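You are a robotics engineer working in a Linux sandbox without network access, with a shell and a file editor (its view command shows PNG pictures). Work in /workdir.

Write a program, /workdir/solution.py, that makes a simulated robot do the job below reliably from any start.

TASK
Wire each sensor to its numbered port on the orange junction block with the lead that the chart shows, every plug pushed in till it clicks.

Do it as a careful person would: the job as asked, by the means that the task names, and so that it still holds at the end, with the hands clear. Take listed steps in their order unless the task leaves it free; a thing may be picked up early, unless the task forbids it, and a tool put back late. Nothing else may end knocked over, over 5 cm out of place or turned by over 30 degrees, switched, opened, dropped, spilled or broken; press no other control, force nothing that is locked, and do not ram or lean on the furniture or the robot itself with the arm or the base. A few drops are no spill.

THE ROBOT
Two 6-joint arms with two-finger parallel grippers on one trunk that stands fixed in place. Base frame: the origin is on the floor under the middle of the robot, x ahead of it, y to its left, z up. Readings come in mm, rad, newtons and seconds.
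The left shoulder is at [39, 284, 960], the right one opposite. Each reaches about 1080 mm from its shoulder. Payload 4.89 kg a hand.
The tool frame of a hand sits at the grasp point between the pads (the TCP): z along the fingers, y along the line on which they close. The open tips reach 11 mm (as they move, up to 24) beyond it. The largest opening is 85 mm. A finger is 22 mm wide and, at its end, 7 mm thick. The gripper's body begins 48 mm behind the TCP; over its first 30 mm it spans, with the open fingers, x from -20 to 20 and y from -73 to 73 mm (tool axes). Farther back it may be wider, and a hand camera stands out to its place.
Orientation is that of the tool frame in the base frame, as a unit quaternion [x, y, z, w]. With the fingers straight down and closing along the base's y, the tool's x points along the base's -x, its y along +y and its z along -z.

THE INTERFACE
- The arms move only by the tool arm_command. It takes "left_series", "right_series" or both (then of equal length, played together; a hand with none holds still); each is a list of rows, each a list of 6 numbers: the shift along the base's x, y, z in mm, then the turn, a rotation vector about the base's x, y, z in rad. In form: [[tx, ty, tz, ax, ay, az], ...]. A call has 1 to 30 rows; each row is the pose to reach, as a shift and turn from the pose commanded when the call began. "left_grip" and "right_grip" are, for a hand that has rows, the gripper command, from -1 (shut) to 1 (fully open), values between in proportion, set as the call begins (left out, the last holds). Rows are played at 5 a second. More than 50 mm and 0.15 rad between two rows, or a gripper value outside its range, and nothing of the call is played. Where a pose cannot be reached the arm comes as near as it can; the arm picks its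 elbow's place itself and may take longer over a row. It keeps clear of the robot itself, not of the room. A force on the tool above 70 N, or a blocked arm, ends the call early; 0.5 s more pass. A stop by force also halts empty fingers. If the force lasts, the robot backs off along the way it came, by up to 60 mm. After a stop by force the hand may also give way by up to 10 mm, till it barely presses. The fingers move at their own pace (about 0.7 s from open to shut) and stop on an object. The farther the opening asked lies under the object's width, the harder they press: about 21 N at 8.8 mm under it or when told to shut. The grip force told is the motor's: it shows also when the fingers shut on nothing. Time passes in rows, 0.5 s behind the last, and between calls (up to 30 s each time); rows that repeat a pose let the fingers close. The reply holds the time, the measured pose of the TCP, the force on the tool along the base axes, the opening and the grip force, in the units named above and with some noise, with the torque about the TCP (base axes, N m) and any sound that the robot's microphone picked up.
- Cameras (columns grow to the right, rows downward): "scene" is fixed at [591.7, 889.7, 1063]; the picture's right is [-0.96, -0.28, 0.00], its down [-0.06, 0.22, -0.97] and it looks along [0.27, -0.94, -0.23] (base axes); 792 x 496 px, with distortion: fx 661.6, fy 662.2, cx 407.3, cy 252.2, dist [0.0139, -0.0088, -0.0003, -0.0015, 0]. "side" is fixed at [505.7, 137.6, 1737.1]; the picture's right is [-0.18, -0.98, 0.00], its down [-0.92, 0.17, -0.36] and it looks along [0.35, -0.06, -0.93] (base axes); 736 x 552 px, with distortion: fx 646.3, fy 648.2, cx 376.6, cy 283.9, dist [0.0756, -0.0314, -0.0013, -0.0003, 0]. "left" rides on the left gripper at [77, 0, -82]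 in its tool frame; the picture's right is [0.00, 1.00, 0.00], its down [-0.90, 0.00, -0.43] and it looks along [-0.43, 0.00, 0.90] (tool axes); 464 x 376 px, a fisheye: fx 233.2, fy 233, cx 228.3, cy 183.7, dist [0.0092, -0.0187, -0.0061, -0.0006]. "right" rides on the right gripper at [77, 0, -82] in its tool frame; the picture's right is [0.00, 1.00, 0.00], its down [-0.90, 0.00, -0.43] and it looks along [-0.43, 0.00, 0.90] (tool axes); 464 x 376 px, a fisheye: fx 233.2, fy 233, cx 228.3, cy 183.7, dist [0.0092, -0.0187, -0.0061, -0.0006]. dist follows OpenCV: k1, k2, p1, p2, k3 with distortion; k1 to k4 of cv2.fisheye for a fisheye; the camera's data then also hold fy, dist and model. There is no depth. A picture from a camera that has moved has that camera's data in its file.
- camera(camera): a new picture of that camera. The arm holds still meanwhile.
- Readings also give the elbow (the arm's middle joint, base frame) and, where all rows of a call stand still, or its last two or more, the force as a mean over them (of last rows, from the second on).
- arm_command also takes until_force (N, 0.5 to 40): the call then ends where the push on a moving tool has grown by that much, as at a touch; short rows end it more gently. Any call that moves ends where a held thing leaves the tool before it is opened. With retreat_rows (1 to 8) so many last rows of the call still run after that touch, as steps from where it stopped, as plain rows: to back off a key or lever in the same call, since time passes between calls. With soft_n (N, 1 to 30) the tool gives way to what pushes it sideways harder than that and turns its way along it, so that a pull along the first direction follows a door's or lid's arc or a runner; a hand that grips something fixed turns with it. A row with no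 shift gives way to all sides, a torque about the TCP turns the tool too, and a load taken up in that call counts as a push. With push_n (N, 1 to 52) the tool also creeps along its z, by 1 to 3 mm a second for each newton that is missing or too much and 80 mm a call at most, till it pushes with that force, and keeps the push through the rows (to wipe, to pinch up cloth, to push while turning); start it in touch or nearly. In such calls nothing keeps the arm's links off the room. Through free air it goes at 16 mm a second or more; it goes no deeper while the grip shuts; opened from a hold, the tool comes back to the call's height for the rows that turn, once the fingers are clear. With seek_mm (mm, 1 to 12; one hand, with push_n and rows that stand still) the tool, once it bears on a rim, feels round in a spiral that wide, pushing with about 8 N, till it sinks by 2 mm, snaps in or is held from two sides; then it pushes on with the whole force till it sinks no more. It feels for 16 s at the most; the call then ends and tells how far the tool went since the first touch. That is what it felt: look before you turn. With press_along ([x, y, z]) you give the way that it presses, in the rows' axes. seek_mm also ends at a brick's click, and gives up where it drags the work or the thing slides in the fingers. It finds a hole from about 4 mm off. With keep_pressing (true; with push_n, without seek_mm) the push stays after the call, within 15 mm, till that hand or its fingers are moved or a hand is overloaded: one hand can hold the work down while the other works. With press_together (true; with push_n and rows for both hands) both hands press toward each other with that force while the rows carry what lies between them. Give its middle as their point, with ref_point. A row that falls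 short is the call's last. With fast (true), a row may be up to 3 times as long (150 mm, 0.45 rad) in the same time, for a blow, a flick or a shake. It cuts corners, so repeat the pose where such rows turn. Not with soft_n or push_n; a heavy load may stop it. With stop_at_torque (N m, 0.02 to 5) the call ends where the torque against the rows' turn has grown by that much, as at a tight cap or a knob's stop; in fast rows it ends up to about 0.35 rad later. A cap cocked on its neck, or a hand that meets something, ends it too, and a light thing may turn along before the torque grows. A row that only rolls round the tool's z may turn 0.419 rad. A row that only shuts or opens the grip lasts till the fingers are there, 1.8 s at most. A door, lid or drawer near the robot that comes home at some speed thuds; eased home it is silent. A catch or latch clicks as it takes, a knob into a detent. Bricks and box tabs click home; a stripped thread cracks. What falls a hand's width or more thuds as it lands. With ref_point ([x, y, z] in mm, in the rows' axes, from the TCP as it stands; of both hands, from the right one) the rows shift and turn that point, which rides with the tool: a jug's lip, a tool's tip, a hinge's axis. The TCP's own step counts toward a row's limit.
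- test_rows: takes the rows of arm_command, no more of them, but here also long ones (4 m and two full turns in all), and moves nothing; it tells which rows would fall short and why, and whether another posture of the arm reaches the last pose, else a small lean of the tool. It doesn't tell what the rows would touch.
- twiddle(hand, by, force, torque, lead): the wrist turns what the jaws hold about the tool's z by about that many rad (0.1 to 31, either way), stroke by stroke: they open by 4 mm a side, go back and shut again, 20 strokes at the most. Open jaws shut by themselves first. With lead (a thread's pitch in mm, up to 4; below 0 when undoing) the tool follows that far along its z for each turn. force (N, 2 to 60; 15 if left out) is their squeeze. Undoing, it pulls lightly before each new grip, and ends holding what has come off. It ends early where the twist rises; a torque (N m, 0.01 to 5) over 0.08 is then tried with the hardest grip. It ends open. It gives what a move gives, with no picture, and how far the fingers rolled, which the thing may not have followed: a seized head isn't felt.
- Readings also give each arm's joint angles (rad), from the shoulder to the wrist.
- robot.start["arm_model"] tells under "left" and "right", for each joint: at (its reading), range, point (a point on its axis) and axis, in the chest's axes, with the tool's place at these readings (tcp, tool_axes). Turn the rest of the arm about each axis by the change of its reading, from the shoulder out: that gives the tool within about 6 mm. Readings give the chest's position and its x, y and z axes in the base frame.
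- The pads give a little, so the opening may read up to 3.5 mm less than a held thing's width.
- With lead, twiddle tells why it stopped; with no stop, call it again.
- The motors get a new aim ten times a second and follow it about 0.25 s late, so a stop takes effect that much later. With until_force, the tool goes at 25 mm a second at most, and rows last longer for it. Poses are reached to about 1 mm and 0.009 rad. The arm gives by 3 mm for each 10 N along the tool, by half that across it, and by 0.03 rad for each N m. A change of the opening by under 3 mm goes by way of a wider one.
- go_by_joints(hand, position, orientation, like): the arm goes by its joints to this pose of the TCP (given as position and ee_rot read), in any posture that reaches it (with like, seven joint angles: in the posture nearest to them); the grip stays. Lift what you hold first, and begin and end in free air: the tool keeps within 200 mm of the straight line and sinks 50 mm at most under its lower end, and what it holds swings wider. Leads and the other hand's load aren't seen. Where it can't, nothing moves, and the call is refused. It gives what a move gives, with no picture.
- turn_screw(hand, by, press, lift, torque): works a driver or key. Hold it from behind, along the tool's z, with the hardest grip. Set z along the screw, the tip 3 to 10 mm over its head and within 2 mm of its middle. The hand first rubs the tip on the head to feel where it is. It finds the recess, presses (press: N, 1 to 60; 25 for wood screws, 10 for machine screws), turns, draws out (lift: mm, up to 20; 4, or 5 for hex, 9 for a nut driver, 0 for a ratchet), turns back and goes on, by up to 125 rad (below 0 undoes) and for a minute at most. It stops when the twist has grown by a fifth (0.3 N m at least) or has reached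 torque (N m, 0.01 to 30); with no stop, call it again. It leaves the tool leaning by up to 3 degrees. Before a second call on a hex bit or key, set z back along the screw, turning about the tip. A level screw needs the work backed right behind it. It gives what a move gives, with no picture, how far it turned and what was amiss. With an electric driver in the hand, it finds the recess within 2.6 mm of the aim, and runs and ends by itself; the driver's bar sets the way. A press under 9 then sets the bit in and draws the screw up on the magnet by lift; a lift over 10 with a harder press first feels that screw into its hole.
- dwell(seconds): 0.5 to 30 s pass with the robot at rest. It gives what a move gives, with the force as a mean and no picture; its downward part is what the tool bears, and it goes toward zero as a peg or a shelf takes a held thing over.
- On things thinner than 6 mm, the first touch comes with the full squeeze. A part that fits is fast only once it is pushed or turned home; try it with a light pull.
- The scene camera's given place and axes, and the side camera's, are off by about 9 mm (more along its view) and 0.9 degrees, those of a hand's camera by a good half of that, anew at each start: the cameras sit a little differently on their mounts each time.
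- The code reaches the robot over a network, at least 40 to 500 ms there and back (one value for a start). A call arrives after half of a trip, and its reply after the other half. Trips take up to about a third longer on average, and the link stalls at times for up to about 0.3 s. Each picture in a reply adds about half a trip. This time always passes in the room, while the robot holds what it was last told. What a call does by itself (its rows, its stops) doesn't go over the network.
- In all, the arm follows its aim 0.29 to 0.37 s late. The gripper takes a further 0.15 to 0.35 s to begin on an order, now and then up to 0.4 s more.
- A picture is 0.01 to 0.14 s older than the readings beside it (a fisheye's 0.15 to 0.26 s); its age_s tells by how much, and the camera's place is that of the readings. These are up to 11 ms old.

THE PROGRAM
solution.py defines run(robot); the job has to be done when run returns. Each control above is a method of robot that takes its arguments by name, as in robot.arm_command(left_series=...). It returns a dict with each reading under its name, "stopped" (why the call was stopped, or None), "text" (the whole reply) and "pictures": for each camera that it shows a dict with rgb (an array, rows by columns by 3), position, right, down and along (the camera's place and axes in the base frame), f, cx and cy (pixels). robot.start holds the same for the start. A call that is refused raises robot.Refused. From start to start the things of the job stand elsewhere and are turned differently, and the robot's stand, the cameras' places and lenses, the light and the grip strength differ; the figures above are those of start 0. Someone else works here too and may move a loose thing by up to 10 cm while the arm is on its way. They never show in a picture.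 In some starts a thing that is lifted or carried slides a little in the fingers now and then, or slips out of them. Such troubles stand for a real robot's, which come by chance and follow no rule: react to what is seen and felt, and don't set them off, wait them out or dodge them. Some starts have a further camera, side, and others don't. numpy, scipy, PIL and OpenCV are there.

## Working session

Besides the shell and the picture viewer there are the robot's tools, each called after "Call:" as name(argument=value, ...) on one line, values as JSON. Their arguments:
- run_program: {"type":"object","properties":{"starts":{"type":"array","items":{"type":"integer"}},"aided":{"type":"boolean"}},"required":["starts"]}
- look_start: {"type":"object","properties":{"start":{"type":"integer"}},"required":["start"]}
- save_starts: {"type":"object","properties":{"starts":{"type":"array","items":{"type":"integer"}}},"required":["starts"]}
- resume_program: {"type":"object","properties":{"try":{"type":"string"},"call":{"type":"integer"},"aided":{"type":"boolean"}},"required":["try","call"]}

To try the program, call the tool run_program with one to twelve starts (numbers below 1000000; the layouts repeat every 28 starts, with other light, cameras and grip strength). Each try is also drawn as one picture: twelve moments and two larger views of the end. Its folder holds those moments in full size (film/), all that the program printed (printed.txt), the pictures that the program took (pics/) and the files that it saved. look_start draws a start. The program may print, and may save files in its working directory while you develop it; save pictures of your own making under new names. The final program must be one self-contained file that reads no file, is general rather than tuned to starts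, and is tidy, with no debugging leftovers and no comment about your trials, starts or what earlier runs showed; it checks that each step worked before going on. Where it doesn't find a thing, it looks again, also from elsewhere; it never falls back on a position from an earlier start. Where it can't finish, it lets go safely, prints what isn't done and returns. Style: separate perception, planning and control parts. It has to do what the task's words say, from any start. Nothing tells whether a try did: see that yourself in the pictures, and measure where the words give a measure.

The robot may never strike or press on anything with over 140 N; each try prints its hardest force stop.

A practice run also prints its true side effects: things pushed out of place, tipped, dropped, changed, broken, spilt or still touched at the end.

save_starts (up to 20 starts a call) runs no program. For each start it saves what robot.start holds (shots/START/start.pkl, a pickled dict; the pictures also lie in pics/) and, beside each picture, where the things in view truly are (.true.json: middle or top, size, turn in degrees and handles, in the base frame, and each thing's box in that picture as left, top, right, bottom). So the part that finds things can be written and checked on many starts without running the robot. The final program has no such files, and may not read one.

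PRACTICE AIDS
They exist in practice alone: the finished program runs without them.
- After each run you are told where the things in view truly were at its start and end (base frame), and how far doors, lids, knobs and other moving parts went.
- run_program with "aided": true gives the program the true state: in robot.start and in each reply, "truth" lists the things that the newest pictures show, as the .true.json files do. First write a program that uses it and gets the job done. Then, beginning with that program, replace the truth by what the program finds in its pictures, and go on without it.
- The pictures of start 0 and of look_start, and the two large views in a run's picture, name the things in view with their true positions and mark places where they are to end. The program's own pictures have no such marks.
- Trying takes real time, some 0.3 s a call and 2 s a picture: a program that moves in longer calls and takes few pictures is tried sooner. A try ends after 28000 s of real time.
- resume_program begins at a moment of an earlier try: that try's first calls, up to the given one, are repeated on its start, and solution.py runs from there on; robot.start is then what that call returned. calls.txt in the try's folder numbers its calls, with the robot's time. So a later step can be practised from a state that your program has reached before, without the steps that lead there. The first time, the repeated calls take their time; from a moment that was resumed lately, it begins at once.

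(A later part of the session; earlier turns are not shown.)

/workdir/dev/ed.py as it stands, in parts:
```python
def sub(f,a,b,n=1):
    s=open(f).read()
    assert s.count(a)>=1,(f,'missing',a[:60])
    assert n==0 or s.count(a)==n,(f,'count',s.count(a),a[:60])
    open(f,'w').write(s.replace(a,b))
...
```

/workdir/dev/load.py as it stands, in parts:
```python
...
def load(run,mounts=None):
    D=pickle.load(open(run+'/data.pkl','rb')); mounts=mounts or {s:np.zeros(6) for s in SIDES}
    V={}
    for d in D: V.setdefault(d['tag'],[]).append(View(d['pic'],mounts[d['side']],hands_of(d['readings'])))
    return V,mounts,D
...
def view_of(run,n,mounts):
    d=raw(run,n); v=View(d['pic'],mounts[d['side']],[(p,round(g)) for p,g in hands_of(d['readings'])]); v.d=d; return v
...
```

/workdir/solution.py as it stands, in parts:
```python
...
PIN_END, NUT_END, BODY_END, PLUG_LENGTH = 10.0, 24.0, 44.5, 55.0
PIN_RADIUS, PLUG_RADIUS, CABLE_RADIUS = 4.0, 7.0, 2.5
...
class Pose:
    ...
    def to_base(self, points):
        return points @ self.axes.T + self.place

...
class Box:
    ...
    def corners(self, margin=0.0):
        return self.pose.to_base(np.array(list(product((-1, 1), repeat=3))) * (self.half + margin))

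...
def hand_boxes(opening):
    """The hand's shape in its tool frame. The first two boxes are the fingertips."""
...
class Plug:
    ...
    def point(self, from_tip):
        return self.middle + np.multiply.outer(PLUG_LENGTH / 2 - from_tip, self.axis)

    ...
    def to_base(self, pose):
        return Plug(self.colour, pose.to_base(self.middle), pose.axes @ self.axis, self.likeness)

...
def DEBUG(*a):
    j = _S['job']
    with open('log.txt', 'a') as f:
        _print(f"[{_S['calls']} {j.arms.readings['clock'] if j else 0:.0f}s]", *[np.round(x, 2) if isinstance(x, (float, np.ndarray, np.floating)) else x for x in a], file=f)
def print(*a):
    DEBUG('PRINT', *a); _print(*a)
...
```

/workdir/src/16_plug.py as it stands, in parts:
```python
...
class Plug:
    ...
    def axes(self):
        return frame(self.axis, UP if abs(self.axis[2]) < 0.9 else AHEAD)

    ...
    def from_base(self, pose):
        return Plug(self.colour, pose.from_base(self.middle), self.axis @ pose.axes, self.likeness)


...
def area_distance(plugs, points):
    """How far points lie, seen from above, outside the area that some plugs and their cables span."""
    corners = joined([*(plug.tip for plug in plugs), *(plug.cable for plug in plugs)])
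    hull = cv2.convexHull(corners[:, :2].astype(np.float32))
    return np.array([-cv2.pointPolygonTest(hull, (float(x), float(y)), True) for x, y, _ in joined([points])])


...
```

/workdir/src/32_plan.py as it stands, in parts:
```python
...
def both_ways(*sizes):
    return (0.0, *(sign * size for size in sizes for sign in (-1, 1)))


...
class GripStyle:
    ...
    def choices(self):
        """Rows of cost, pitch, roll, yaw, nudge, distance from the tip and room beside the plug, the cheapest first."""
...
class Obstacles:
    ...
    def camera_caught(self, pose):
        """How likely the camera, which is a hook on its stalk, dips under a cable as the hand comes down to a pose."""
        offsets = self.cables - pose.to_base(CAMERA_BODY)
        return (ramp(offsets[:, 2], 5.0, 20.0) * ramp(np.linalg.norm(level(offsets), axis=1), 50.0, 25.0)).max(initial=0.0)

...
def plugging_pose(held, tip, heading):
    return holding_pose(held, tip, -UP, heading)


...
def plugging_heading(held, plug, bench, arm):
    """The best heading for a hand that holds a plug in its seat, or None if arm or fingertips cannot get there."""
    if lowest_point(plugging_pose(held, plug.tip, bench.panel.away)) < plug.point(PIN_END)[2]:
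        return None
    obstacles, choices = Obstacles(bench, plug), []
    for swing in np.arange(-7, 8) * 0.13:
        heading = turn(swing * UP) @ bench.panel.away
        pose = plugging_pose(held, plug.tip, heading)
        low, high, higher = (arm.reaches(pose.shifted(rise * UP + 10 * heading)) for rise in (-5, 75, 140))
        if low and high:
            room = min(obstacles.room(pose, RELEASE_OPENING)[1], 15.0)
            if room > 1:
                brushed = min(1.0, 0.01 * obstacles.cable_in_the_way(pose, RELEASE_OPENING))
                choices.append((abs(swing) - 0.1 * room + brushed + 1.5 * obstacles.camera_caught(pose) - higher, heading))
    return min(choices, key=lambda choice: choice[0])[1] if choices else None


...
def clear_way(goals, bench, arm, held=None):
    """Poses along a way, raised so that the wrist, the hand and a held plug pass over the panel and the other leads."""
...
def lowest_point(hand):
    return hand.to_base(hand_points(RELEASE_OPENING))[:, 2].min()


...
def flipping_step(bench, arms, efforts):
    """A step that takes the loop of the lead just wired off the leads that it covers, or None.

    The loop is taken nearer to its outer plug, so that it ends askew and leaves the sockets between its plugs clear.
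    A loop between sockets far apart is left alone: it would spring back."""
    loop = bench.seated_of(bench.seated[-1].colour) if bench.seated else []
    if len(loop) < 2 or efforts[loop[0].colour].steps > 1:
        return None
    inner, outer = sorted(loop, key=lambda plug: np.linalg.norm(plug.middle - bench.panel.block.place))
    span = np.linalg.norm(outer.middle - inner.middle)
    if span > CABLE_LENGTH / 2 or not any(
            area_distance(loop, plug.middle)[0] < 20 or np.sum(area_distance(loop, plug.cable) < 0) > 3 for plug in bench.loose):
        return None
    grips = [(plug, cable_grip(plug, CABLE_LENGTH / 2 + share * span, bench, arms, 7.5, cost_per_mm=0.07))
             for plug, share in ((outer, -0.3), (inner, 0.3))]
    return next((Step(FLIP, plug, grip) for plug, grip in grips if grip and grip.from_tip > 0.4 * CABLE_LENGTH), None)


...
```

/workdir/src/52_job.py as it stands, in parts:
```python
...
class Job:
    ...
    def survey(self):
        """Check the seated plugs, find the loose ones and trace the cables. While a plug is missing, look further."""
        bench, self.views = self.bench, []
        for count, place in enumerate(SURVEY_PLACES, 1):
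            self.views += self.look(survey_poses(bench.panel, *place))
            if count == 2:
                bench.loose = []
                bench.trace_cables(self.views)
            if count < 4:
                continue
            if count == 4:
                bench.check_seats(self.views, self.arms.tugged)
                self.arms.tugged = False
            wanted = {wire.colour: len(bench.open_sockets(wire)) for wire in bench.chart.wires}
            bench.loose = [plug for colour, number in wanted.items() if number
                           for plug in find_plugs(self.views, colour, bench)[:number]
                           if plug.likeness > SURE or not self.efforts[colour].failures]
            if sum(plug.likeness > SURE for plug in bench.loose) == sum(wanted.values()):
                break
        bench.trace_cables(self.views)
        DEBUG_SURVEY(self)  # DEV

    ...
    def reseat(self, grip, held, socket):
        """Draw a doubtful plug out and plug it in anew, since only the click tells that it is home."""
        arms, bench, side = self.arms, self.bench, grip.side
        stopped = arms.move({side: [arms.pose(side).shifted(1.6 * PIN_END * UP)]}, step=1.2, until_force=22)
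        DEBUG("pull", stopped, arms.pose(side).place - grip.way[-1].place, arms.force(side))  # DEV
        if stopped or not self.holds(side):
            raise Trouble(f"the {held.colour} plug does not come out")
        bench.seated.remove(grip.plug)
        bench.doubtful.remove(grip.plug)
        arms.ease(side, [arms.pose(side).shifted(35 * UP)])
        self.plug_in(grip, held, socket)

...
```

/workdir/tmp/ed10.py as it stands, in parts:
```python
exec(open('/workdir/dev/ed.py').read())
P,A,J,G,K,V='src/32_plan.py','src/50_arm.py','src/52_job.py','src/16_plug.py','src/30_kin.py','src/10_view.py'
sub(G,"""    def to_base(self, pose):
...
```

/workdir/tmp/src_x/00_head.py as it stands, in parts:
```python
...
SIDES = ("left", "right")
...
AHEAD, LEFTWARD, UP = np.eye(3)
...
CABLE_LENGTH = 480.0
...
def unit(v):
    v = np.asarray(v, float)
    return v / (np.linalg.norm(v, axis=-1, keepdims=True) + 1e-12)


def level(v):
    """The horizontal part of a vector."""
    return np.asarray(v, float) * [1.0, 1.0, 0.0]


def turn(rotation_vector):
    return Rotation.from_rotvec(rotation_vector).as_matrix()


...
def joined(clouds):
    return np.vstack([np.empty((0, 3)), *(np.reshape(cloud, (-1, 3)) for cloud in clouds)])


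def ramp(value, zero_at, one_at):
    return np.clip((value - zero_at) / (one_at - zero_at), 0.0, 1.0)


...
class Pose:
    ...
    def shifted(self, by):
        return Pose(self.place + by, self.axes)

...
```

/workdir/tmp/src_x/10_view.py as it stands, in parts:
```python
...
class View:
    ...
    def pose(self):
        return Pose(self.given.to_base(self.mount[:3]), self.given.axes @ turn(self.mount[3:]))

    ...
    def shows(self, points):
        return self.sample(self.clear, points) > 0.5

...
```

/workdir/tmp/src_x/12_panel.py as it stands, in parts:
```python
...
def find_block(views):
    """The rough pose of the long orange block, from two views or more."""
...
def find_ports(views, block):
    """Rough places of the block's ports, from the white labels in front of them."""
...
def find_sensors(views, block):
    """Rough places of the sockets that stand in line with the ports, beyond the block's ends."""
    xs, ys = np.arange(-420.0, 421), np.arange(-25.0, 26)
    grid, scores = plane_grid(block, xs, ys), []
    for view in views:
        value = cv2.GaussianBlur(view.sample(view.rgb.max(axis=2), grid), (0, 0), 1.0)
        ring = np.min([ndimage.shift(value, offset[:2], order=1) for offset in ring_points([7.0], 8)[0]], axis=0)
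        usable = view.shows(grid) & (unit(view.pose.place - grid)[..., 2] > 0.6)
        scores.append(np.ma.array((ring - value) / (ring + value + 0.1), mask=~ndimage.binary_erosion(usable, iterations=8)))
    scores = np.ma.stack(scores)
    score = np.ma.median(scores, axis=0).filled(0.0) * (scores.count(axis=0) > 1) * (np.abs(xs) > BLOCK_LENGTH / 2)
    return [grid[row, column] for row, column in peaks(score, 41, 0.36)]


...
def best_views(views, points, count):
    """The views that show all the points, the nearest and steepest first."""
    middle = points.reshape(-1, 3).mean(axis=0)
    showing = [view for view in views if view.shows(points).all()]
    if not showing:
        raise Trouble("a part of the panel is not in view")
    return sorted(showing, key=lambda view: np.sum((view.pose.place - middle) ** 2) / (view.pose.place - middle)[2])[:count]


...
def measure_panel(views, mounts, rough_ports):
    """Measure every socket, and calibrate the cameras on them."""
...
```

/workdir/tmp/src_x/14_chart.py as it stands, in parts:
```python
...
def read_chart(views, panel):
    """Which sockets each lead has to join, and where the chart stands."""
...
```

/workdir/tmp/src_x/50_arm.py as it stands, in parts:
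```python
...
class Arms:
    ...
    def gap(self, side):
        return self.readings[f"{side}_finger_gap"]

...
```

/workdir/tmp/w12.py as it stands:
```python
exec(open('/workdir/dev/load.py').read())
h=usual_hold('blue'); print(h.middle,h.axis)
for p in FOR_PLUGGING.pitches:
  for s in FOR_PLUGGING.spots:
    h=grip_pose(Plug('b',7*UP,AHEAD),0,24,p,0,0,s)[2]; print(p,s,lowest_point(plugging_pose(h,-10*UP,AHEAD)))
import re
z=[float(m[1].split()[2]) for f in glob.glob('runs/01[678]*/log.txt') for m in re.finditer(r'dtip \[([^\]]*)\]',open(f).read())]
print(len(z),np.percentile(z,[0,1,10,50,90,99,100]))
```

Call:
resume_program(try="018_start41", call=62, aided=true)

```text
start 41: the program ran to its end; ended at 763 s after 211 calls; force stops 0; side effects: none; picture: runs/022_start41/film.png
truly, at the start (base frame, mm): yellow lead middle [951.0, 165.0, 743.0]; yellow plug middle [925.0, 22.0, 747.0], turned 177.0 degrees; yellow plug middle [970.0, 21.0, 747.0], turned 177.0 degrees; green lead middle [927.0, -398.0, 743.0]; green plug middle [849.0, -276.0, 747.0], turned -163.0 degrees; green plug middle [891.0, -258.0, 747.0], turned -159.0 degrees; black lead middle [859.0, 311.0, 743.0]; black plug middle [818.0, 172.0, 747.0], turned 171.0 degrees; black plug middle [862.0, 166.0, 747.0], turned 171.0 degrees; blue lead middle [856.0, -156.0, 743.0]; blue plug middle [830.0, -38.0, 747.0], turned -152.0 degrees; blue plug middle [870.0, -16.0, 747.0], turned -152.0 degrees; purple lead middle [949.0, -233.0, 743.0]; purple plug middle [908.0, -94.0, 747.0], turned -174.0 degrees; purple plug middle [953.0, -88.0, 747.0], turned -174.0 degrees
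truly, at the end (base frame, mm): yellow lead middle [951.0, 165.0, 743.0]; yellow plug middle [925.0, 22.0, 747.0], turned 177.0 degrees; yellow plug middle [970.0, 21.0, 747.0], turned 177.0 degrees; green lead middle [928.0, -398.0, 743.0]; green plug middle [849.0, -276.0, 747.0], turned -158.0 degrees; green plug middle [903.0, -253.0, 747.0], turned -166.0 degrees; black lead middle [859.0, 311.0, 743.0]; black plug middle [818.0, 172.0, 747.0], turned 171.0 degrees; black plug middle [862.0, 166.0, 747.0], turned 171.0 degrees; blue lead middle [825.0, -222.0, 844.0]; blue plug middle [750.0, -260.0, 797.0], turned 0.0 degrees; blue plug middle [750.0, -120.0, 797.0], turned 0.0 degrees; purple lead middle [949.0, -233.0, 743.0]; purple plug middle [908.0, -94.0, 747.0], turned -174.0 degrees; purple plug middle [953.0, -88.0, 747.0], turned -174.0 degrees; wiring chart middle [1120.0, -70.0, 873.0], turned -84.0 degrees
```

```bash
cd /workdir; grep -v "survey\|close\|landed\|grip cost" runs/022*/log.txt | cut -c1-170
```

```text
[19 195s] STEP right blu(240,0,51;-180)0.00 RESEAT 240 cost 0.0 at 33 open 24 pitch 45 yaw 0 roll 0
[27 227s] gap 14.5 43.0 [0.   0.16 0.09]
[28 231s] pull None [-1.04 -1.02 15.44] [-0.7  1.   0.7]
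[35 251s] held 0.75 dtip [0.89 0.14 1.54] dang 0.6 prior err [-1.8  0.2 -1.4] tilt 0/1 ang 0 seen err [-0.6  0.2  0.2] tilt 1/1 ang 1 F [-0.5  0.5 -0.4]
[42 277s] low [-0.29  0.91  2.9 ] [-0.4  0.1  0.7]
[44 280s] touch [ 0.41  0.07 -3.34] [-0.3 -0.3  3.6]
[45 280s] heard snap
[45 283s] push 11.06 [-1.   -0.46  9.99] ['snap']
[66 335s] STEP right blu(31,115,0;109)0.73 PLUG IN 100 cost 0.0 at 33 open 26 pitch 45 yaw 0 roll 0
[75 367s] gap 14.1 42.9 [-0.24 -0.09  0.09]
[87 409s] held 0.69 dtip [-0.86 -0.41 -0.18] dang 1.2 prior err [ 0.2 -0.4  1.1] tilt 0/1 ang 2 seen err [-0.2 -0.5  0.9] tilt 1/1 ang 1 F [-0.1 -0.2  0.1]
[94 432s] low [-1.31  0.52  2.9 ] [ 0.2  0.3 -0.3]
[96 435s] touch [ 0.67 -0.2  -3.41] [0.7 0.7 0.2]
[97 435s] heard snap
[97 438s] push 10.68 [-1.25 -0.92 10.6 ] ['snap']
[117 488s] STEP right blu(100,0,51;-180)0.00 RESEAT 100 cost 0.0 at 33 open 24 pitch 45 yaw 0 roll 0
[125 519s] gap 14.5 42.6 [ 0.15 -0.24 -0.06]
[126 519s] heard pop
[126 523s] pull None [ 0.7  -0.88 15.85] [ 0.9 -0.2  0.2]
[133 542s] held 0.74 dtip [ 1.23 -0.22 -4.21] dang 1.4 prior err [-0.3  0.3  4.5] tilt 0/1 ang 0 seen err [ 0.4 -0.2  0.2] tilt 1/1 ang 1 F [ 0.4 -1.1 -0.6]
[140 565s] low [ 0.62 -0.35  2.4 ] [-0.9  0.9  0. ]
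[142 568s] touch [ 1.03 -0.14 -2.62] [ 0.8  0.5 -0.3]
[143 568s] heard snap
[143 571s] push 10.46 [ 1.63 -0.28 10.38] ['snap']
[163 620s] STEP right blu(100,0,51;-180)0.00 RESEAT 100 cost 0.0 at 33 open 24 pitch 45 yaw 0 roll 0
[171 651s] gap 14.6 42.9 [ 0.08 -0.44 -0.02]
[172 651s] heard pop
[172 655s] pull None [-0.1   0.82 15.85] [ 0.3 -0.3  1.1]
[179 674s] held 0.77 dtip [ 0.28 -0.31 -4.55] dang 0.3 prior err [-0.3 -0.1  5.2] tilt 0/0 ang 2 seen err [-0.1 -0.4  0.6] tilt 0/0 ang 2 F [ 0.4  0.3 -0.7]
[186 697s] low [-0.23  0.08  2.48] [-0.1  0.7  0.2]
[188 700s] touch [ 0.57 -0.02 -2.73] [-0.2  0.   0.8]
[189 700s] heard snap
[189 704s] push 10.94 [-1.38 -1.12 10.12] ['snap']
```

```bash
cd /workdir; cat > tmp/e.py <<'E'
exec(open('/workdir/dev/ed.py').read())
f='src/32_plan.py'
sub(f,'''    if lowest_point(plugging_pose(held, plug.tip, bench.panel.away)) < plug.point(PIN_END)[2]:
''','''    fingertip = plugging_pose(held, plug.tip, bench.panel.away).to_base(hand_boxes(2 * PLUG_RADIUS)[0].corners())
    if fingertip[:, 2].min() < plug.point(PIN_END)[2]:
''')
f='src/52_job.py'
sub(f,'''        DEBUG("pull", stopped,''','''        arms.tugged = False
        DEBUG("pull", stopped,''')
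E
python3 tmp/e.py; sed -i 's/print(p,s,lowest_point(plugging_pose(h,-10\*UP,AHEAD)))/print(p,s,plugging_pose(h,-10*UP,AHEAD).to_base(hand_boxes(14.0)[0].corners())[:,2].min())/' tmp/w12.py; python3 tmp/w12.py; sh dev/build.sh; STOP=17 timeout 500 python3 dev/fake.py 016_start0:135 016_start0:451 2>&1 | tail -4; sh dev/build.sh final; python3 -m pyflakes solution.py; python3 - <<'E'
import re,ast
s=open('/workdir/solution.py').read(); t=ast.parse(s)
names=set()
for n in ast.walk(t):
    if isinstance(n,(ast.FunctionDef,ast.ClassDef)): names.add(n.name)
for n in t.body:
    if isinstance(n,ast.Assign):
        for x in ast.walk(n.targets[0]):
            if isinstance(x,ast.Name): names.add(x.id)
    if isinstance(n,(ast.Import,ast.ImportFrom)):
        for a in n.names: names.add(a.asname or a.name)
print('unused',[n for n in names if len(re.findall(r'\b'+n+r'\b',s))<2])
for f in ast.walk(t):
    if isinstance(f,ast.FunctionDef):
        st={x.id for x in ast.walk(f) if isinstance(x,ast.Name) and isinstance(x.ctx,ast.Store)}|{a.arg for a in f.args.args}
        ld={x.id for x in ast.walk(f) if isinstance(x,ast.Name) and isinstance(x.ctx,ast.Load)}
        if st-ld-{'_','self'}: print(f.name,st-ld-{'_','self'})
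print('long',[(i+1,len(l)) for i,l in enumerate(s.splitlines()) if len(l)>125], len(s.splitlines()), 'DEBUG' in s)
E
```

```text
[-2.62  0.   22.94] [0.71 0.   0.7 ]
0.79 33.0 7.430212785215616
0.79 30.5 4.930212785221151
0.79 38.0 12.430212785204539
0.96 33.0 7.271781331516685
0.96 30.5 4.771781331522909
0.96 38.0 12.27178133150423
1.12 33.0 8.180830945697426
1.12 30.5 5.680830945704205
1.12 38.0 13.180830945683876
315 [-3.94 -2.59 -0.93  0.01  1.07  1.94  3.07]
[120 191s] TUG touch [-0.1 -0.5 -0.1] [922.14 145.54 985.76]
[156 320s] TUG touch [-0.7 -0.1  0.1] [ 911.05 -103.34 1069.49]
[172 378s] done 016_start0:451 22.23
Trying again: the green plug sits badly in the fingers.
unused ['run']
long [(330, 126), (1555, 129), (1750, 126)] 2103 False
python3.13: No module named pyflakes
```

```bash
cd /workdir; awk 'length>120 {print FILENAME":"FNR": "$0}' src/*.py | grep -v "# DEV"
```

```text
src/10_view.py:133:     return pose.place + np.asarray(xs)[None, :, None] * pose.axes[:, 0] + np.asarray(ys)[:, None, None] * pose.axes[:, 1]
src/12_panel.py:32:         patches, count = ndimage.label(ndimage.binary_opening(ndimage.binary_fill_holes(orange) & ~orange, np.ones((14, 14))))
src/12_panel.py:84:         scores.append(np.ma.array((ring - value) / (ring + value + 0.1), mask=~ndimage.binary_erosion(usable, iterations=8)))
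src/12_panel.py:124:     return sorted(showing, key=lambda view: np.sum((view.pose.place - middle) ** 2) / (view.pose.place - middle)[2])[:count]
src/14_chart.py:46:     return max((Pose(places.mean(axis=0), turn(swing * UP) @ axes) for swing in np.arange(-0.2, 0.2, 0.008)), key=agreement)
src/16_plug.py:48:     shares = [np.percentile(view.sample(view.colour_map(plug.colour), body), 75) for view in views if view.shows(body).all()]
src/16_plug.py:237:     """How well the views agree that a cable runs through each point. A far view may miss it; one alone is not enough."""
src/16_plug.py:247:     If both ends of the lead are known, it is followed to its middle. The search goes further, to bridge a hidden part."""
src/16_plug.py:263:         scores = totals[:, -1:] + support - 0.35 * np.square(bends).sum(axis=1) + 0.04 * (points[..., 2] < table_height + 3)
src/30_kin.py:28:         middles = np.array([centre, knee - 30 * link, *(knee - self.sign * aside * across for aside in (0, 55, 110, 160))])
src/32_plan.py:65:     """What a hand at a plug has to keep clear of (housings, other plugs, the chart) or had better not touch (cables)."""
src/32_plan.py:104:         return (ramp(offsets[:, 2], 5.0, 20.0) * ramp(np.linalg.norm(level(offsets), axis=1), 50.0, 25.0)).max(initial=0.0)
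src/32_plan.py:139:         way = [pose.shifted(by) for by in (over_cable, over_cable + aside + 2.5 * unit(aside), aside)] if nudge else [pose]
src/32_plan.py:185:             style = GripStyle((PLUG_LENGTH + lengths[i],), FOR_LIFTING.pitches, both_ways(0.3, 0.6), both_ways(0.3, 0.6), ())
src/32_plan.py:242:                 choices.append((abs(swing) - 0.1 * room + brushed + 1.5 * obstacles.camera_caught(pose) - higher, heading))
src/32_plan.py:370:     It dips to the table, since the loop springs back a good deal, and comes up again, so that the cable is let go slack."""
src/32_plan.py:394:     return clear_way([hand.shifted(min(0.0, bench.panel.table_height + 30 - lowest_point(hand)) * UP)], bench, arm, held)
src/32_plan.py:409:     """A way that tips a hand with a cable on it and slackens that, by taking the camera over the sockets, then rises."""
src/32_plan.py:484:     """The best thing to do with a loose plug, or None: into its socket if it can be taken well, else to a better place."""
src/32_plan.py:519:             area_distance(loop, plug.middle)[0] < 20 or np.sum(area_distance(loop, plug.cable) < 0) > 3 for plug in bench.loose):
src/52_job.py:27:             ways = {side: clear_way([arms.pose(side), *way], self.bench, arms.kinematics[side]) for side, way in ways.items()}
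```

```bash
cd /workdir; cat > tmp/e.py <<'E'
exec(open('/workdir/dev/ed.py').read())
sub('src/10_view.py','''    return pose.place + np.asarray(xs)[None, :, None] * pose.axes[:, 0] + np.asarray(ys)[:, None, None] * pose.axes[:, 1]
''','''    return pose.place + np.outer(xs, pose.axes[:, 0]) + np.outer(ys, pose.axes[:, 1])[:, None]
''')
f='src/12_panel.py'
sub(f,'''        patches, count = ndimage.label(ndimage.binary_opening(ndimage.binary_fill_holes(orange) & ~orange, np.ones((14, 14))))
''','''        holes = ndimage.binary_fill_holes(orange) & ~orange
        patches, count = ndimage.label(ndimage.binary_opening(holes, np.ones((14, 14))))
''')
sub(f,'''        usable = view.shows(grid) & (unit(view.pose.place - grid)[..., 2] > 0.6)
        scores.append(np.ma.array((ring - value) / (ring + value + 0.1), mask=~ndimage.binary_erosion(usable, iterations=8)))
''','''        usable = ndimage.binary_erosion(view.shows(grid) & (unit(view.pose.place - grid)[..., 2] > 0.6), iterations=8)
        scores.append(np.ma.array((ring - value) / (ring + value + 0.1), mask=~usable))
''')
sub(f,'''    middle = points.reshape(-1, 3).mean(axis=0)
    showing =''','''    def coarseness(view):
        sight = view.pose.place - joined([points]).mean(axis=0)
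        return sight @ sight / sight[2]

    showing =''')
sub(f,'key=lambda view: np.sum((view.pose.place - middle) ** 2) / (view.pose.place - middle)[2])','key=coarseness)')
sub('src/14_chart.py','''    return max((Pose(places.mean(axis=0), turn(swing * UP) @ axes) for swing in np.arange(-0.2, 0.2, 0.008)), key=agreement)
''','''    swings = np.arange(-0.2, 0.2, 0.008)
    return max((Pose(places.mean(axis=0), turn(swing * UP) @ axes) for swing in swings), key=agreement)
''')
f='src/16_plug.py'
sub(f,'''body), 75) for view in views if''','''body), 75)
              for view in views if''')
sub(f,'each point. A far view may miss it; one alone is not enough.','each point. Far ones may miss it; one is not enough.')
sub(f,'it is followed to its middle. The search goes further, to bridge a hidden part.','it is followed to its middle. The search goes further, to bridge a gap.')
sub(f,'''        scores = totals[:, -1:] + support - 0.35 * np.square(bends).sum(axis=1) + 0.04 * (points[..., 2] < table_height + 3)
''','''        lying = points[..., 2] < table_height + 3
        scores = totals[:, -1:] + support - 0.35 * np.square(bends).sum(axis=1) + 0.04 * lying
''')
sub('src/30_kin.py','''knee - 30 * link, *(knee''','''knee - 30 * link,
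                            *(knee''')
f='src/32_plan.py'
sub(f,'"""What a hand at a plug has to keep clear of (housings, other plugs, the chart) or had better not touch (cables)."""','"""What a hand at a plug must keep clear of (housings, other plugs, the chart) or had better spare (cables)."""')
sub(f,'''        return (ramp(offsets[:, 2], 5.0, 20.0) * ramp(np.linalg.norm(level(offsets), axis=1), 50.0, 25.0)).max(initial=0.0)
''','''        above, near = ramp(offsets[:, 2], 5.0, 20.0), ramp(np.linalg.norm(level(offsets), axis=1), 50.0, 25.0)
        return (above * near).max(initial=0.0)
''')
sub(f,'''        way = [pose.shifted(by) for by in (over_cable, over_cable + aside + 2.5 * unit(aside), aside)] if nudge else [pose]
''','''        shifts = (over_cable, over_cable + aside + 2.5 * unit(aside), aside)
        way = [pose.shifted(shift) for shift in shifts] if nudge else [pose]
''')
sub(f,'''FOR_LIFTING.pitches, both_ways(0.3, 0.6), both_ways(0.3, 0.6), ())''','''FOR_LIFTING.pitches,
                              rolls=both_ways(0.3, 0.6), yaws=both_ways(0.3, 0.6), nudges=())''')
sub(f,'''                choices.append((abs(swing) - 0.1 * room + brushed + 1.5 * obstacles.camera_caught(pose) - higher, heading))
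''','''                cost = abs(swing) - 0.1 * room + brushed + 1.5 * obstacles.camera_caught(pose) - higher
                choices.append((cost, heading))
''')
sub(f,'It dips to the table, since the loop springs back a good deal, and comes up again, so that the cable is let go slack.','It dips to the table, since the loop springs back, and comes up again, so that the cable is let go slack.')
sub(f,'''    return clear_way([hand.shifted(min(0.0, bench.panel.table_height + 30 - lowest_point(hand)) * UP)], bench, arm, held)
''','''    drop = max(0.0, lowest_point(hand) - bench.panel.table_height - 30)
    return clear_way([hand.shifted(-drop * UP)], bench, arm, held)
''')
sub(f,'A way that tips a hand with a cable on it and slackens that, by taking the camera over the sockets, then rises.','A way that tips a hand with a cable on it, takes it over the sockets to slacken that, then rises.')
sub(f,'The best thing to do with a loose plug, or None: into its socket if it can be taken well, else to a better place.','What to do with a loose plug, or None: into its socket if it can be taken well, else to a better place.')
sub(f,'''    if span > CABLE_LENGTH / 2 or not any(
            area_distance(loop, plug.middle)[0] < 20 or np.sum(area_distance(loop, plug.cable) < 0) > 3 for plug in bench.loose):
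''','''    covers = any(area_distance(loop, plug.middle)[0] < 20 or np.sum(area_distance(loop, plug.cable) < 0) > 3
                 for plug in bench.loose)
    if span > CABLE_LENGTH / 2 or not covers:
''')
sub('src/52_job.py','''self.bench, arms.kinematics[side]) for side, way in ways.items()}''','''self.bench, arms.kinematics[side])
                    for side, way in ways.items()}''')
E
python3 tmp/e.py; awk 'length>120 {print FILENAME":"FNR": "$0}' src/*.py | grep -v "# DEV"; sh dev/build.sh; STOP=17 timeout 500 python3 dev/fake.py 016_start0:135 016_start0:451 2>&1 | tail -3
cat > tmp/w13.py <<'E'
# the study phase offline
exec(open('/workdir/dev/load.py').read())
for run in sys.argv[1:]:
    M={s:np.zeros(6) for s in SIDES}; V=[view_of(run,n,M) for n in (2,3,5,6,8,9,11,12,14,15,17,18)]
    b=find_block(V[:2]); P=measure_panel(V[:10],list(M.values()),find_ports(V[:4],b)); C=read_chart(V[10:],P)
    print([(w.colour,[round(P.block.from_base(s)[0]) for s in w.sockets]) for w in C.wires])
E
python3 tmp/w13.py 018_start41 | tail -2; grep -h "^\[18 " runs/018*/log.txt | cut -c80-220; grep -h "Looking again" runs/01[5-8]*/log.txt
```

```text
[156 320s] TUG touch [-0.7 -0.1  0.1] [ 911.05 -103.34 1069.49]
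[172 378s] done 016_start0:451 22.75
Trying again: the green plug sits badly in the fingers.
('grey', 'yellow', 'red', 'black', 'orange') ('purple', 'blue', 'black', 'green', 'yellow') [0.98 0.96 0.97 0.95 0.97] [0.67 0.46 0.66 0.43 0.68] [2 4 0 3 1]
[('purple', [305, -20]), ('blue', [240, 100]), ('black', [175, -100]), ('green', [-175, 20]), ('yellow', [-240, -60])]
', 'green', 'yellow') [0.97 0.94 0.96 0.95 0.97] [0.67 0.51 0.67 0.44 0.72] [2 4 0 3 1]
', 'green', 'yellow') [0.98 0.97 0.97 0.96 0.98] [0.68 0.5  0.65 0.44 0.7 ] [2 4 0 3 1]
', 'green', 'yellow') [0.98 0.97 0.98 0.98 0.95] [0.67 0.51 0.63 0.43 0.7 ] [2 4 0 3 1]
', 'green', 'yellow') [0.95 0.96 0.97 0.88 0.97] [0.69 0.45 0.69 0.46 0.66] [2 4 0 3 1]
', 'green', 'yellow') [0.97 0.96 0.98 0.97 0.97] [0.69 0.45 0.68 0.44 0.67] [2 4 0 3 1]
', 'green', 'yellow') [0.96 0.97 0.98 0.95 0.98] [0.67 0.45 0.76 0.45 0.64] [2 4 0 3 1]
', 'green', 'yellow') [0.95 0.94 0.97 0.94 0.96] [0.68 0.44 0.74 0.47 0.64] [2 4 0 3 1]
', 'green', 'yellow') [0.98 0.96 0.96 0.97 0.98] [0.67 0.51 0.64 0.44 0.68] [2 4 0 3 1]
', 'green', 'yellow') [0.95 0.96 0.97 0.93 0.98] [0.68 0.46 0.74 0.46 0.64] [2 4 0 3 1]
', 'green', 'yellow') [0.98 0.99 0.99 0.98 0.99] [0.65 0.44 0.67 0.41 0.64] [2 4 0 3 1]
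', 'green', 'yellow') [0.98 0.96 0.97 0.95 0.97] [0.67 0.46 0.66 0.43 0.68] [2 4 0 3 1]
', 'green', 'yellow') [0.97 0.97 0.98 0.98 0.97] [0.67 0.47 0.63 0.41 0.66] [2 4 0 3 1]
```

```bash
cd /workdir; ls; wc -l src/*.py solution.py; cat dev/build.sh
```

```text
dev
pics
runs
shots
solution.py
src
start0
tmp
   157 src/00_head.py
   141 src/10_view.py
   196 src/12_panel.py
    91 src/14_chart.py
   369 src/16_plug.py
    93 src/30_kin.py
   594 src/32_plan.py
   100 src/50_arm.py
   399 src/52_job.py
  2211 solution.py
  4351 total
#!/bin/sh
# dev build (with logging) or, with "final", the clean one
cd /workdir
if [ "$1" = final ]; then cat src/*.py | grep -v '# DEV$' > solution.py; else cat src/*.py dev/debug.py $1 > solution.py; fi
python3 -c "import solution"
```

```bash
cd /workdir; cat src/00_head.py src/50_arm.py
```

```text
"""Wire each sensor to the port that the chart gives it.

Perception  calibrates the hand cameras on the sockets, reads the chart, finds plugs and cables.
Planning    chooses the next plug, a grip for it and the poses that take it to its socket.
Control     moves the arms and checks every step.

Lengths are in mm and angles in rad, in the base frame unless a name says otherwise.
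"""
from collections import defaultdict
from dataclasses import dataclass, field
from functools import lru_cache, partial
from itertools import permutations, product

import cv2
import numpy as np
from scipy import ndimage
from scipy.optimize import least_squares, linear_sum_assignment
from scipy.spatial import cKDTree
from scipy.spatial.transform import Rotation

SIDES = ("left", "right")
OUTWARD = {"left": 1.0, "right": -1.0}
AHEAD, LEFTWARD, UP = np.eye(3)

# A plug, measured back from its tip: black pin, metal nut, coloured body, strain relief.
PIN_END, NUT_END, BODY_END, PLUG_LENGTH = 10.0, 24.0, 44.5, 55.0
PIN_RADIUS, PLUG_RADIUS, CABLE_RADIUS = 4.0, 7.0, 2.5
CABLE_LENGTH = 480.0

# The junction block and the sensors.
BLOCK_LENGTH = 250.0
SOCKET_HEIGHT = 40.0
LABEL_TO_PORT = 23.0

# The room that the chart takes up, from the middle of its number fields.
CHART_MIDDLE, CHART_HALF_SIZE = np.array([-165.0, 25.0, -40.0]), np.array([220.0, 160.0, 40.0])

# The hand, in its tool frame.
CAMERA_PLACE, CAMERA_BODY, PALM = np.array([[77.0, 0.0, -82.0], [83.0, 0.0, -94.0], [0.0, 0.0, -90.0]])
FINGER_TIP, PAD_HALF_WIDTH, FULL_OPENING = 23.5, 11.0, 85.0

# How the work is done.
GRIP_SPOT = 33.0
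RELEASE_OPENING = 24.0
SLACK_SHARE = 0.8
FREE_HEIGHT = 315.0
MOST_STEPS = 32


class Trouble(Exception):
    """A step did not work."""


class Slip(Trouble):
    """A lead has slipped out of the fingers."""


def unit(v):
    v = np.asarray(v, float)
    return v / (np.linalg.norm(v, axis=-1, keepdims=True) + 1e-12)


def level(v):
    """The horizontal part of a vector."""
    return np.asarray(v, float) * [1.0, 1.0, 0.0]


def turn(rotation_vector):
    return Rotation.from_rotvec(rotation_vector).as_matrix()


def turn_between(start_axes, end_axes):
    return Rotation.from_matrix(end_axes @ start_axes.T).as_rotvec()


def angle_between(a, b):
    return float(np.arccos(np.clip(unit(a) @ unit(b), -1.0, 1.0)))


def frame(z, x_hint):
    """Axes (as columns) with the given z, and with x as near to the hint as can be."""
    z = unit(z)
    x = unit(x_hint - z * (x_hint @ z))
    return np.column_stack([x, np.cross(z, x), z])


def joined(clouds):
    return np.vstack([np.empty((0, 3)), *(np.reshape(cloud, (-1, 3)) for cloud in clouds)])


def ramp(value, zero_at, one_at):
    return np.clip((value - zero_at) / (one_at - zero_at), 0.0, 1.0)


@dataclass
class Pose:
    place: np.ndarray
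    axes: np.ndarray

    def shifted(self, by):
        return Pose(self.place + by, self.axes)

    def turned(self, rotation_vector, pivot):
        rotation = turn(rotation_vector)
        return Pose(pivot + rotation @ (self.place - pivot), rotation @ self.axes)

    def to_base(self, points):
        return points @ self.axes.T + self.place

    def from_base(self, points):
        return (points - self.place) @ self.axes


@dataclass
class Box:
    pose: Pose
    half: np.ndarray

    def corners(self, margin=0.0):
        return self.pose.to_base(np.array(list(product((-1, 1), repeat=3))) * (self.half + margin))

    def distance(self, points):
        """Distance of points from the box, below zero inside."""
        beyond = np.moveaxis(np.abs(self.pose.from_base(points)) - self.half, -1, 0).copy()
        return np.linalg.norm(np.maximum(beyond, 0.0), axis=0) + np.minimum(beyond.max(axis=0), 0.0)


@lru_cache(maxsize=None)
def hand_boxes(opening):
    """The hand's shape in its tool frame. The first two boxes are the fingertips."""
    def box(centre, half, rotation=(0.0, 0.0, 0.0)):
        return Box(Pose(np.array(centre, float), turn(rotation)), np.array(half, float))

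    inner = opening / 2
    tip = FINGER_TIP - (inner - 7.0) ** 2 / 100
    swing = np.arcsin((inner - 7.0) / 57)
    boxes = [box((0, s * (inner + 3.7), tip - 19), (PAD_HALF_WIDTH, 3.7, 19)) for s in (-1, 1)]
    for s in (-1, 1):
        boxes += [box((0, s * (inner + 16), tip - 44), (14, 16, 7)),
                  box((0, s * (inner / 2 + 9), tip / 2 - 66), (19, 6, 28), (-s * swing, 0, 0)),
                  box((0, s * (0.58 * inner + 40), 0.4 * tip - 0.4 * inner - 47), (14, 7, 32),
                      (s * (0.66 - 0.017 * inner), 0, 0))]
    return boxes + [box((0, 0, -71), (13, 40, 23)),
                    box((0, 0, -186), (30, 38, 96)),
                    box((0, 0, -186), (38, 30, 96)),
                    box((-43, 0, -94), (13, 18, 18)),
                    box(CAMERA_BODY, (15, 15, 13), (0, -0.445, 0)),
                    box((54, 0, -109), (19, 6, 5), (0, -0.445, 0))]


@lru_cache(maxsize=None)
def hand_points(opening):
    """Points all over the hand, in its tool frame."""
    steps = np.array(list(product((-1, 1), (-1, 1), (-1, 0, 1))))
    return joined(box.pose.to_base(steps * box.half) for box in hand_boxes(opening))


# ======================================================================================
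# Control
# ======================================================================================

class Arms:
    """Moves both arms and keeps their latest readings."""

    ROWS_PER_CALL = 20
    GIVE = 0.45

    def __init__(self, robot):
        self.robot = robot
        self.readings = dict(robot.start)
        self.kinematics = {side: Kinematics(side, robot.start) for side in SIDES}
        self.sounds = []
        self.tugged = False

    def pose(self, side):
        return Pose(np.array(self.readings[f"{side}_position"], float),
                    Rotation.from_quat(self.readings[f"{side}_ee_rot"]).as_matrix())

    def gap(self, side):
        return self.readings[f"{side}_finger_gap"]

    def squeeze(self, side):
        return self.readings[f"{side}_gripper_force"]

    def force(self, side):
        return np.array(self.readings.get(f"{side}_mean force", self.readings[f"{side}_wrist_force"]), float)

    def picture(self, side):
        return self.robot.camera(camera=side)["pictures"][side]

    def play(self, paths, openings=None, **options):
        """Play one call of poses for one hand or both. Returns why it stopped early, or None."""
        for side, path in paths.items():
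            now = self.pose(side)
            options[f"{side}_series"] = [
                [*(pose.place - now.place).tolist(), *turn_between(now.axes, pose.axes).tolist()] for pose in path]
        for side, opening in (openings or {}).items():
            options[f"{side}_grip"] = min(1.0, 2.0 * opening / FULL_OPENING - 1.0)
        try:
            self.readings = self.robot.arm_command(**options)
        except self.robot.Refused as refusal:
            return f"it was refused ({refusal})"
        if self.readings.get("heard"):
            self.sounds.append(str(self.readings["heard"]))
            self.tugged |= "pop" in self.sounds[-1]
        return self.readings["stopped"]

    def move(self, goals, openings=None, step=40.0, step_angle=0.125, **options):
        """Take each named hand through its list of poses and let it settle. Returns why it stopped, or None."""
        paths = {side: self.kinematics[side].path(self.pose(side), poses, step, step_angle)
                 for side, poses in goals.items()}
        length = max(map(len, paths.values())) + 1
        paths = {side: path + path[-1:] * (length - len(path)) for side, path in paths.items()}
        for first in range(0, length, self.ROWS_PER_CALL):
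            part = {side: path[first:first + self.ROWS_PER_CALL] for side, path in paths.items()}
            stopped = self.play(part, openings if first == 0 else None, **options)
            if stopped:
                return stopped
            if any(np.linalg.norm(self.force(side)) > options.get("until_force", np.inf) + 1.5 for side in part):
                return "the force grew"
            if any(np.linalg.norm(self.pose(side).place - path[-1].place) > 8.0
                   or np.linalg.norm(turn_between(self.pose(side).axes, path[-1].axes)) > 0.022
                   for side, path in part.items()):
                return "the arm fell short"
        return None

    def ease(self, side, poses, step=2.5, tug=2.2):
        """Move so slowly that a tug stops the hand before it pulls a plug out. Returns why it stopped, or None."""
        stopped = self.move({side: poses}, step=step, step_angle=step / 110, until_force=tug)
        if stopped:
            DEBUG("TUG", stopped[:20], self.force(side), self.pose(side).place)  # DEV
            self.tugged = True
            self.give_way(side)
        return stopped

    def give_way(self, side):
        """Follow what pulls or pushes a hand till that is slack."""
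        for _ in range(5):
            if np.linalg.norm(self.force(side)) > 2.0:
                self.move({side: [self.pose(side).shifted(7 * unit(self.force(side)))]}, step=2.5, until_force=3)

    def heard(self, *words):
        return any(word in sound for word in words for sound in self.sounds)

    def relax(self, side):
        """Take back the push that a hand still exerts downward."""
        push = self.force(side)[2]
        if push > 3:
            self.play({side: [self.pose(side).shifted(self.GIVE * push * UP)] * 2})

    def grip(self, side, opening):
        """Open or close the fingers. A jolt halts them, so the order may have to be given again."""
        for rise in (0.0, 1.0, 1.0):
            if not self.play({side: [self.pose(side).shifted(rise * UP)] * 3}, {side: opening}):
                return
```

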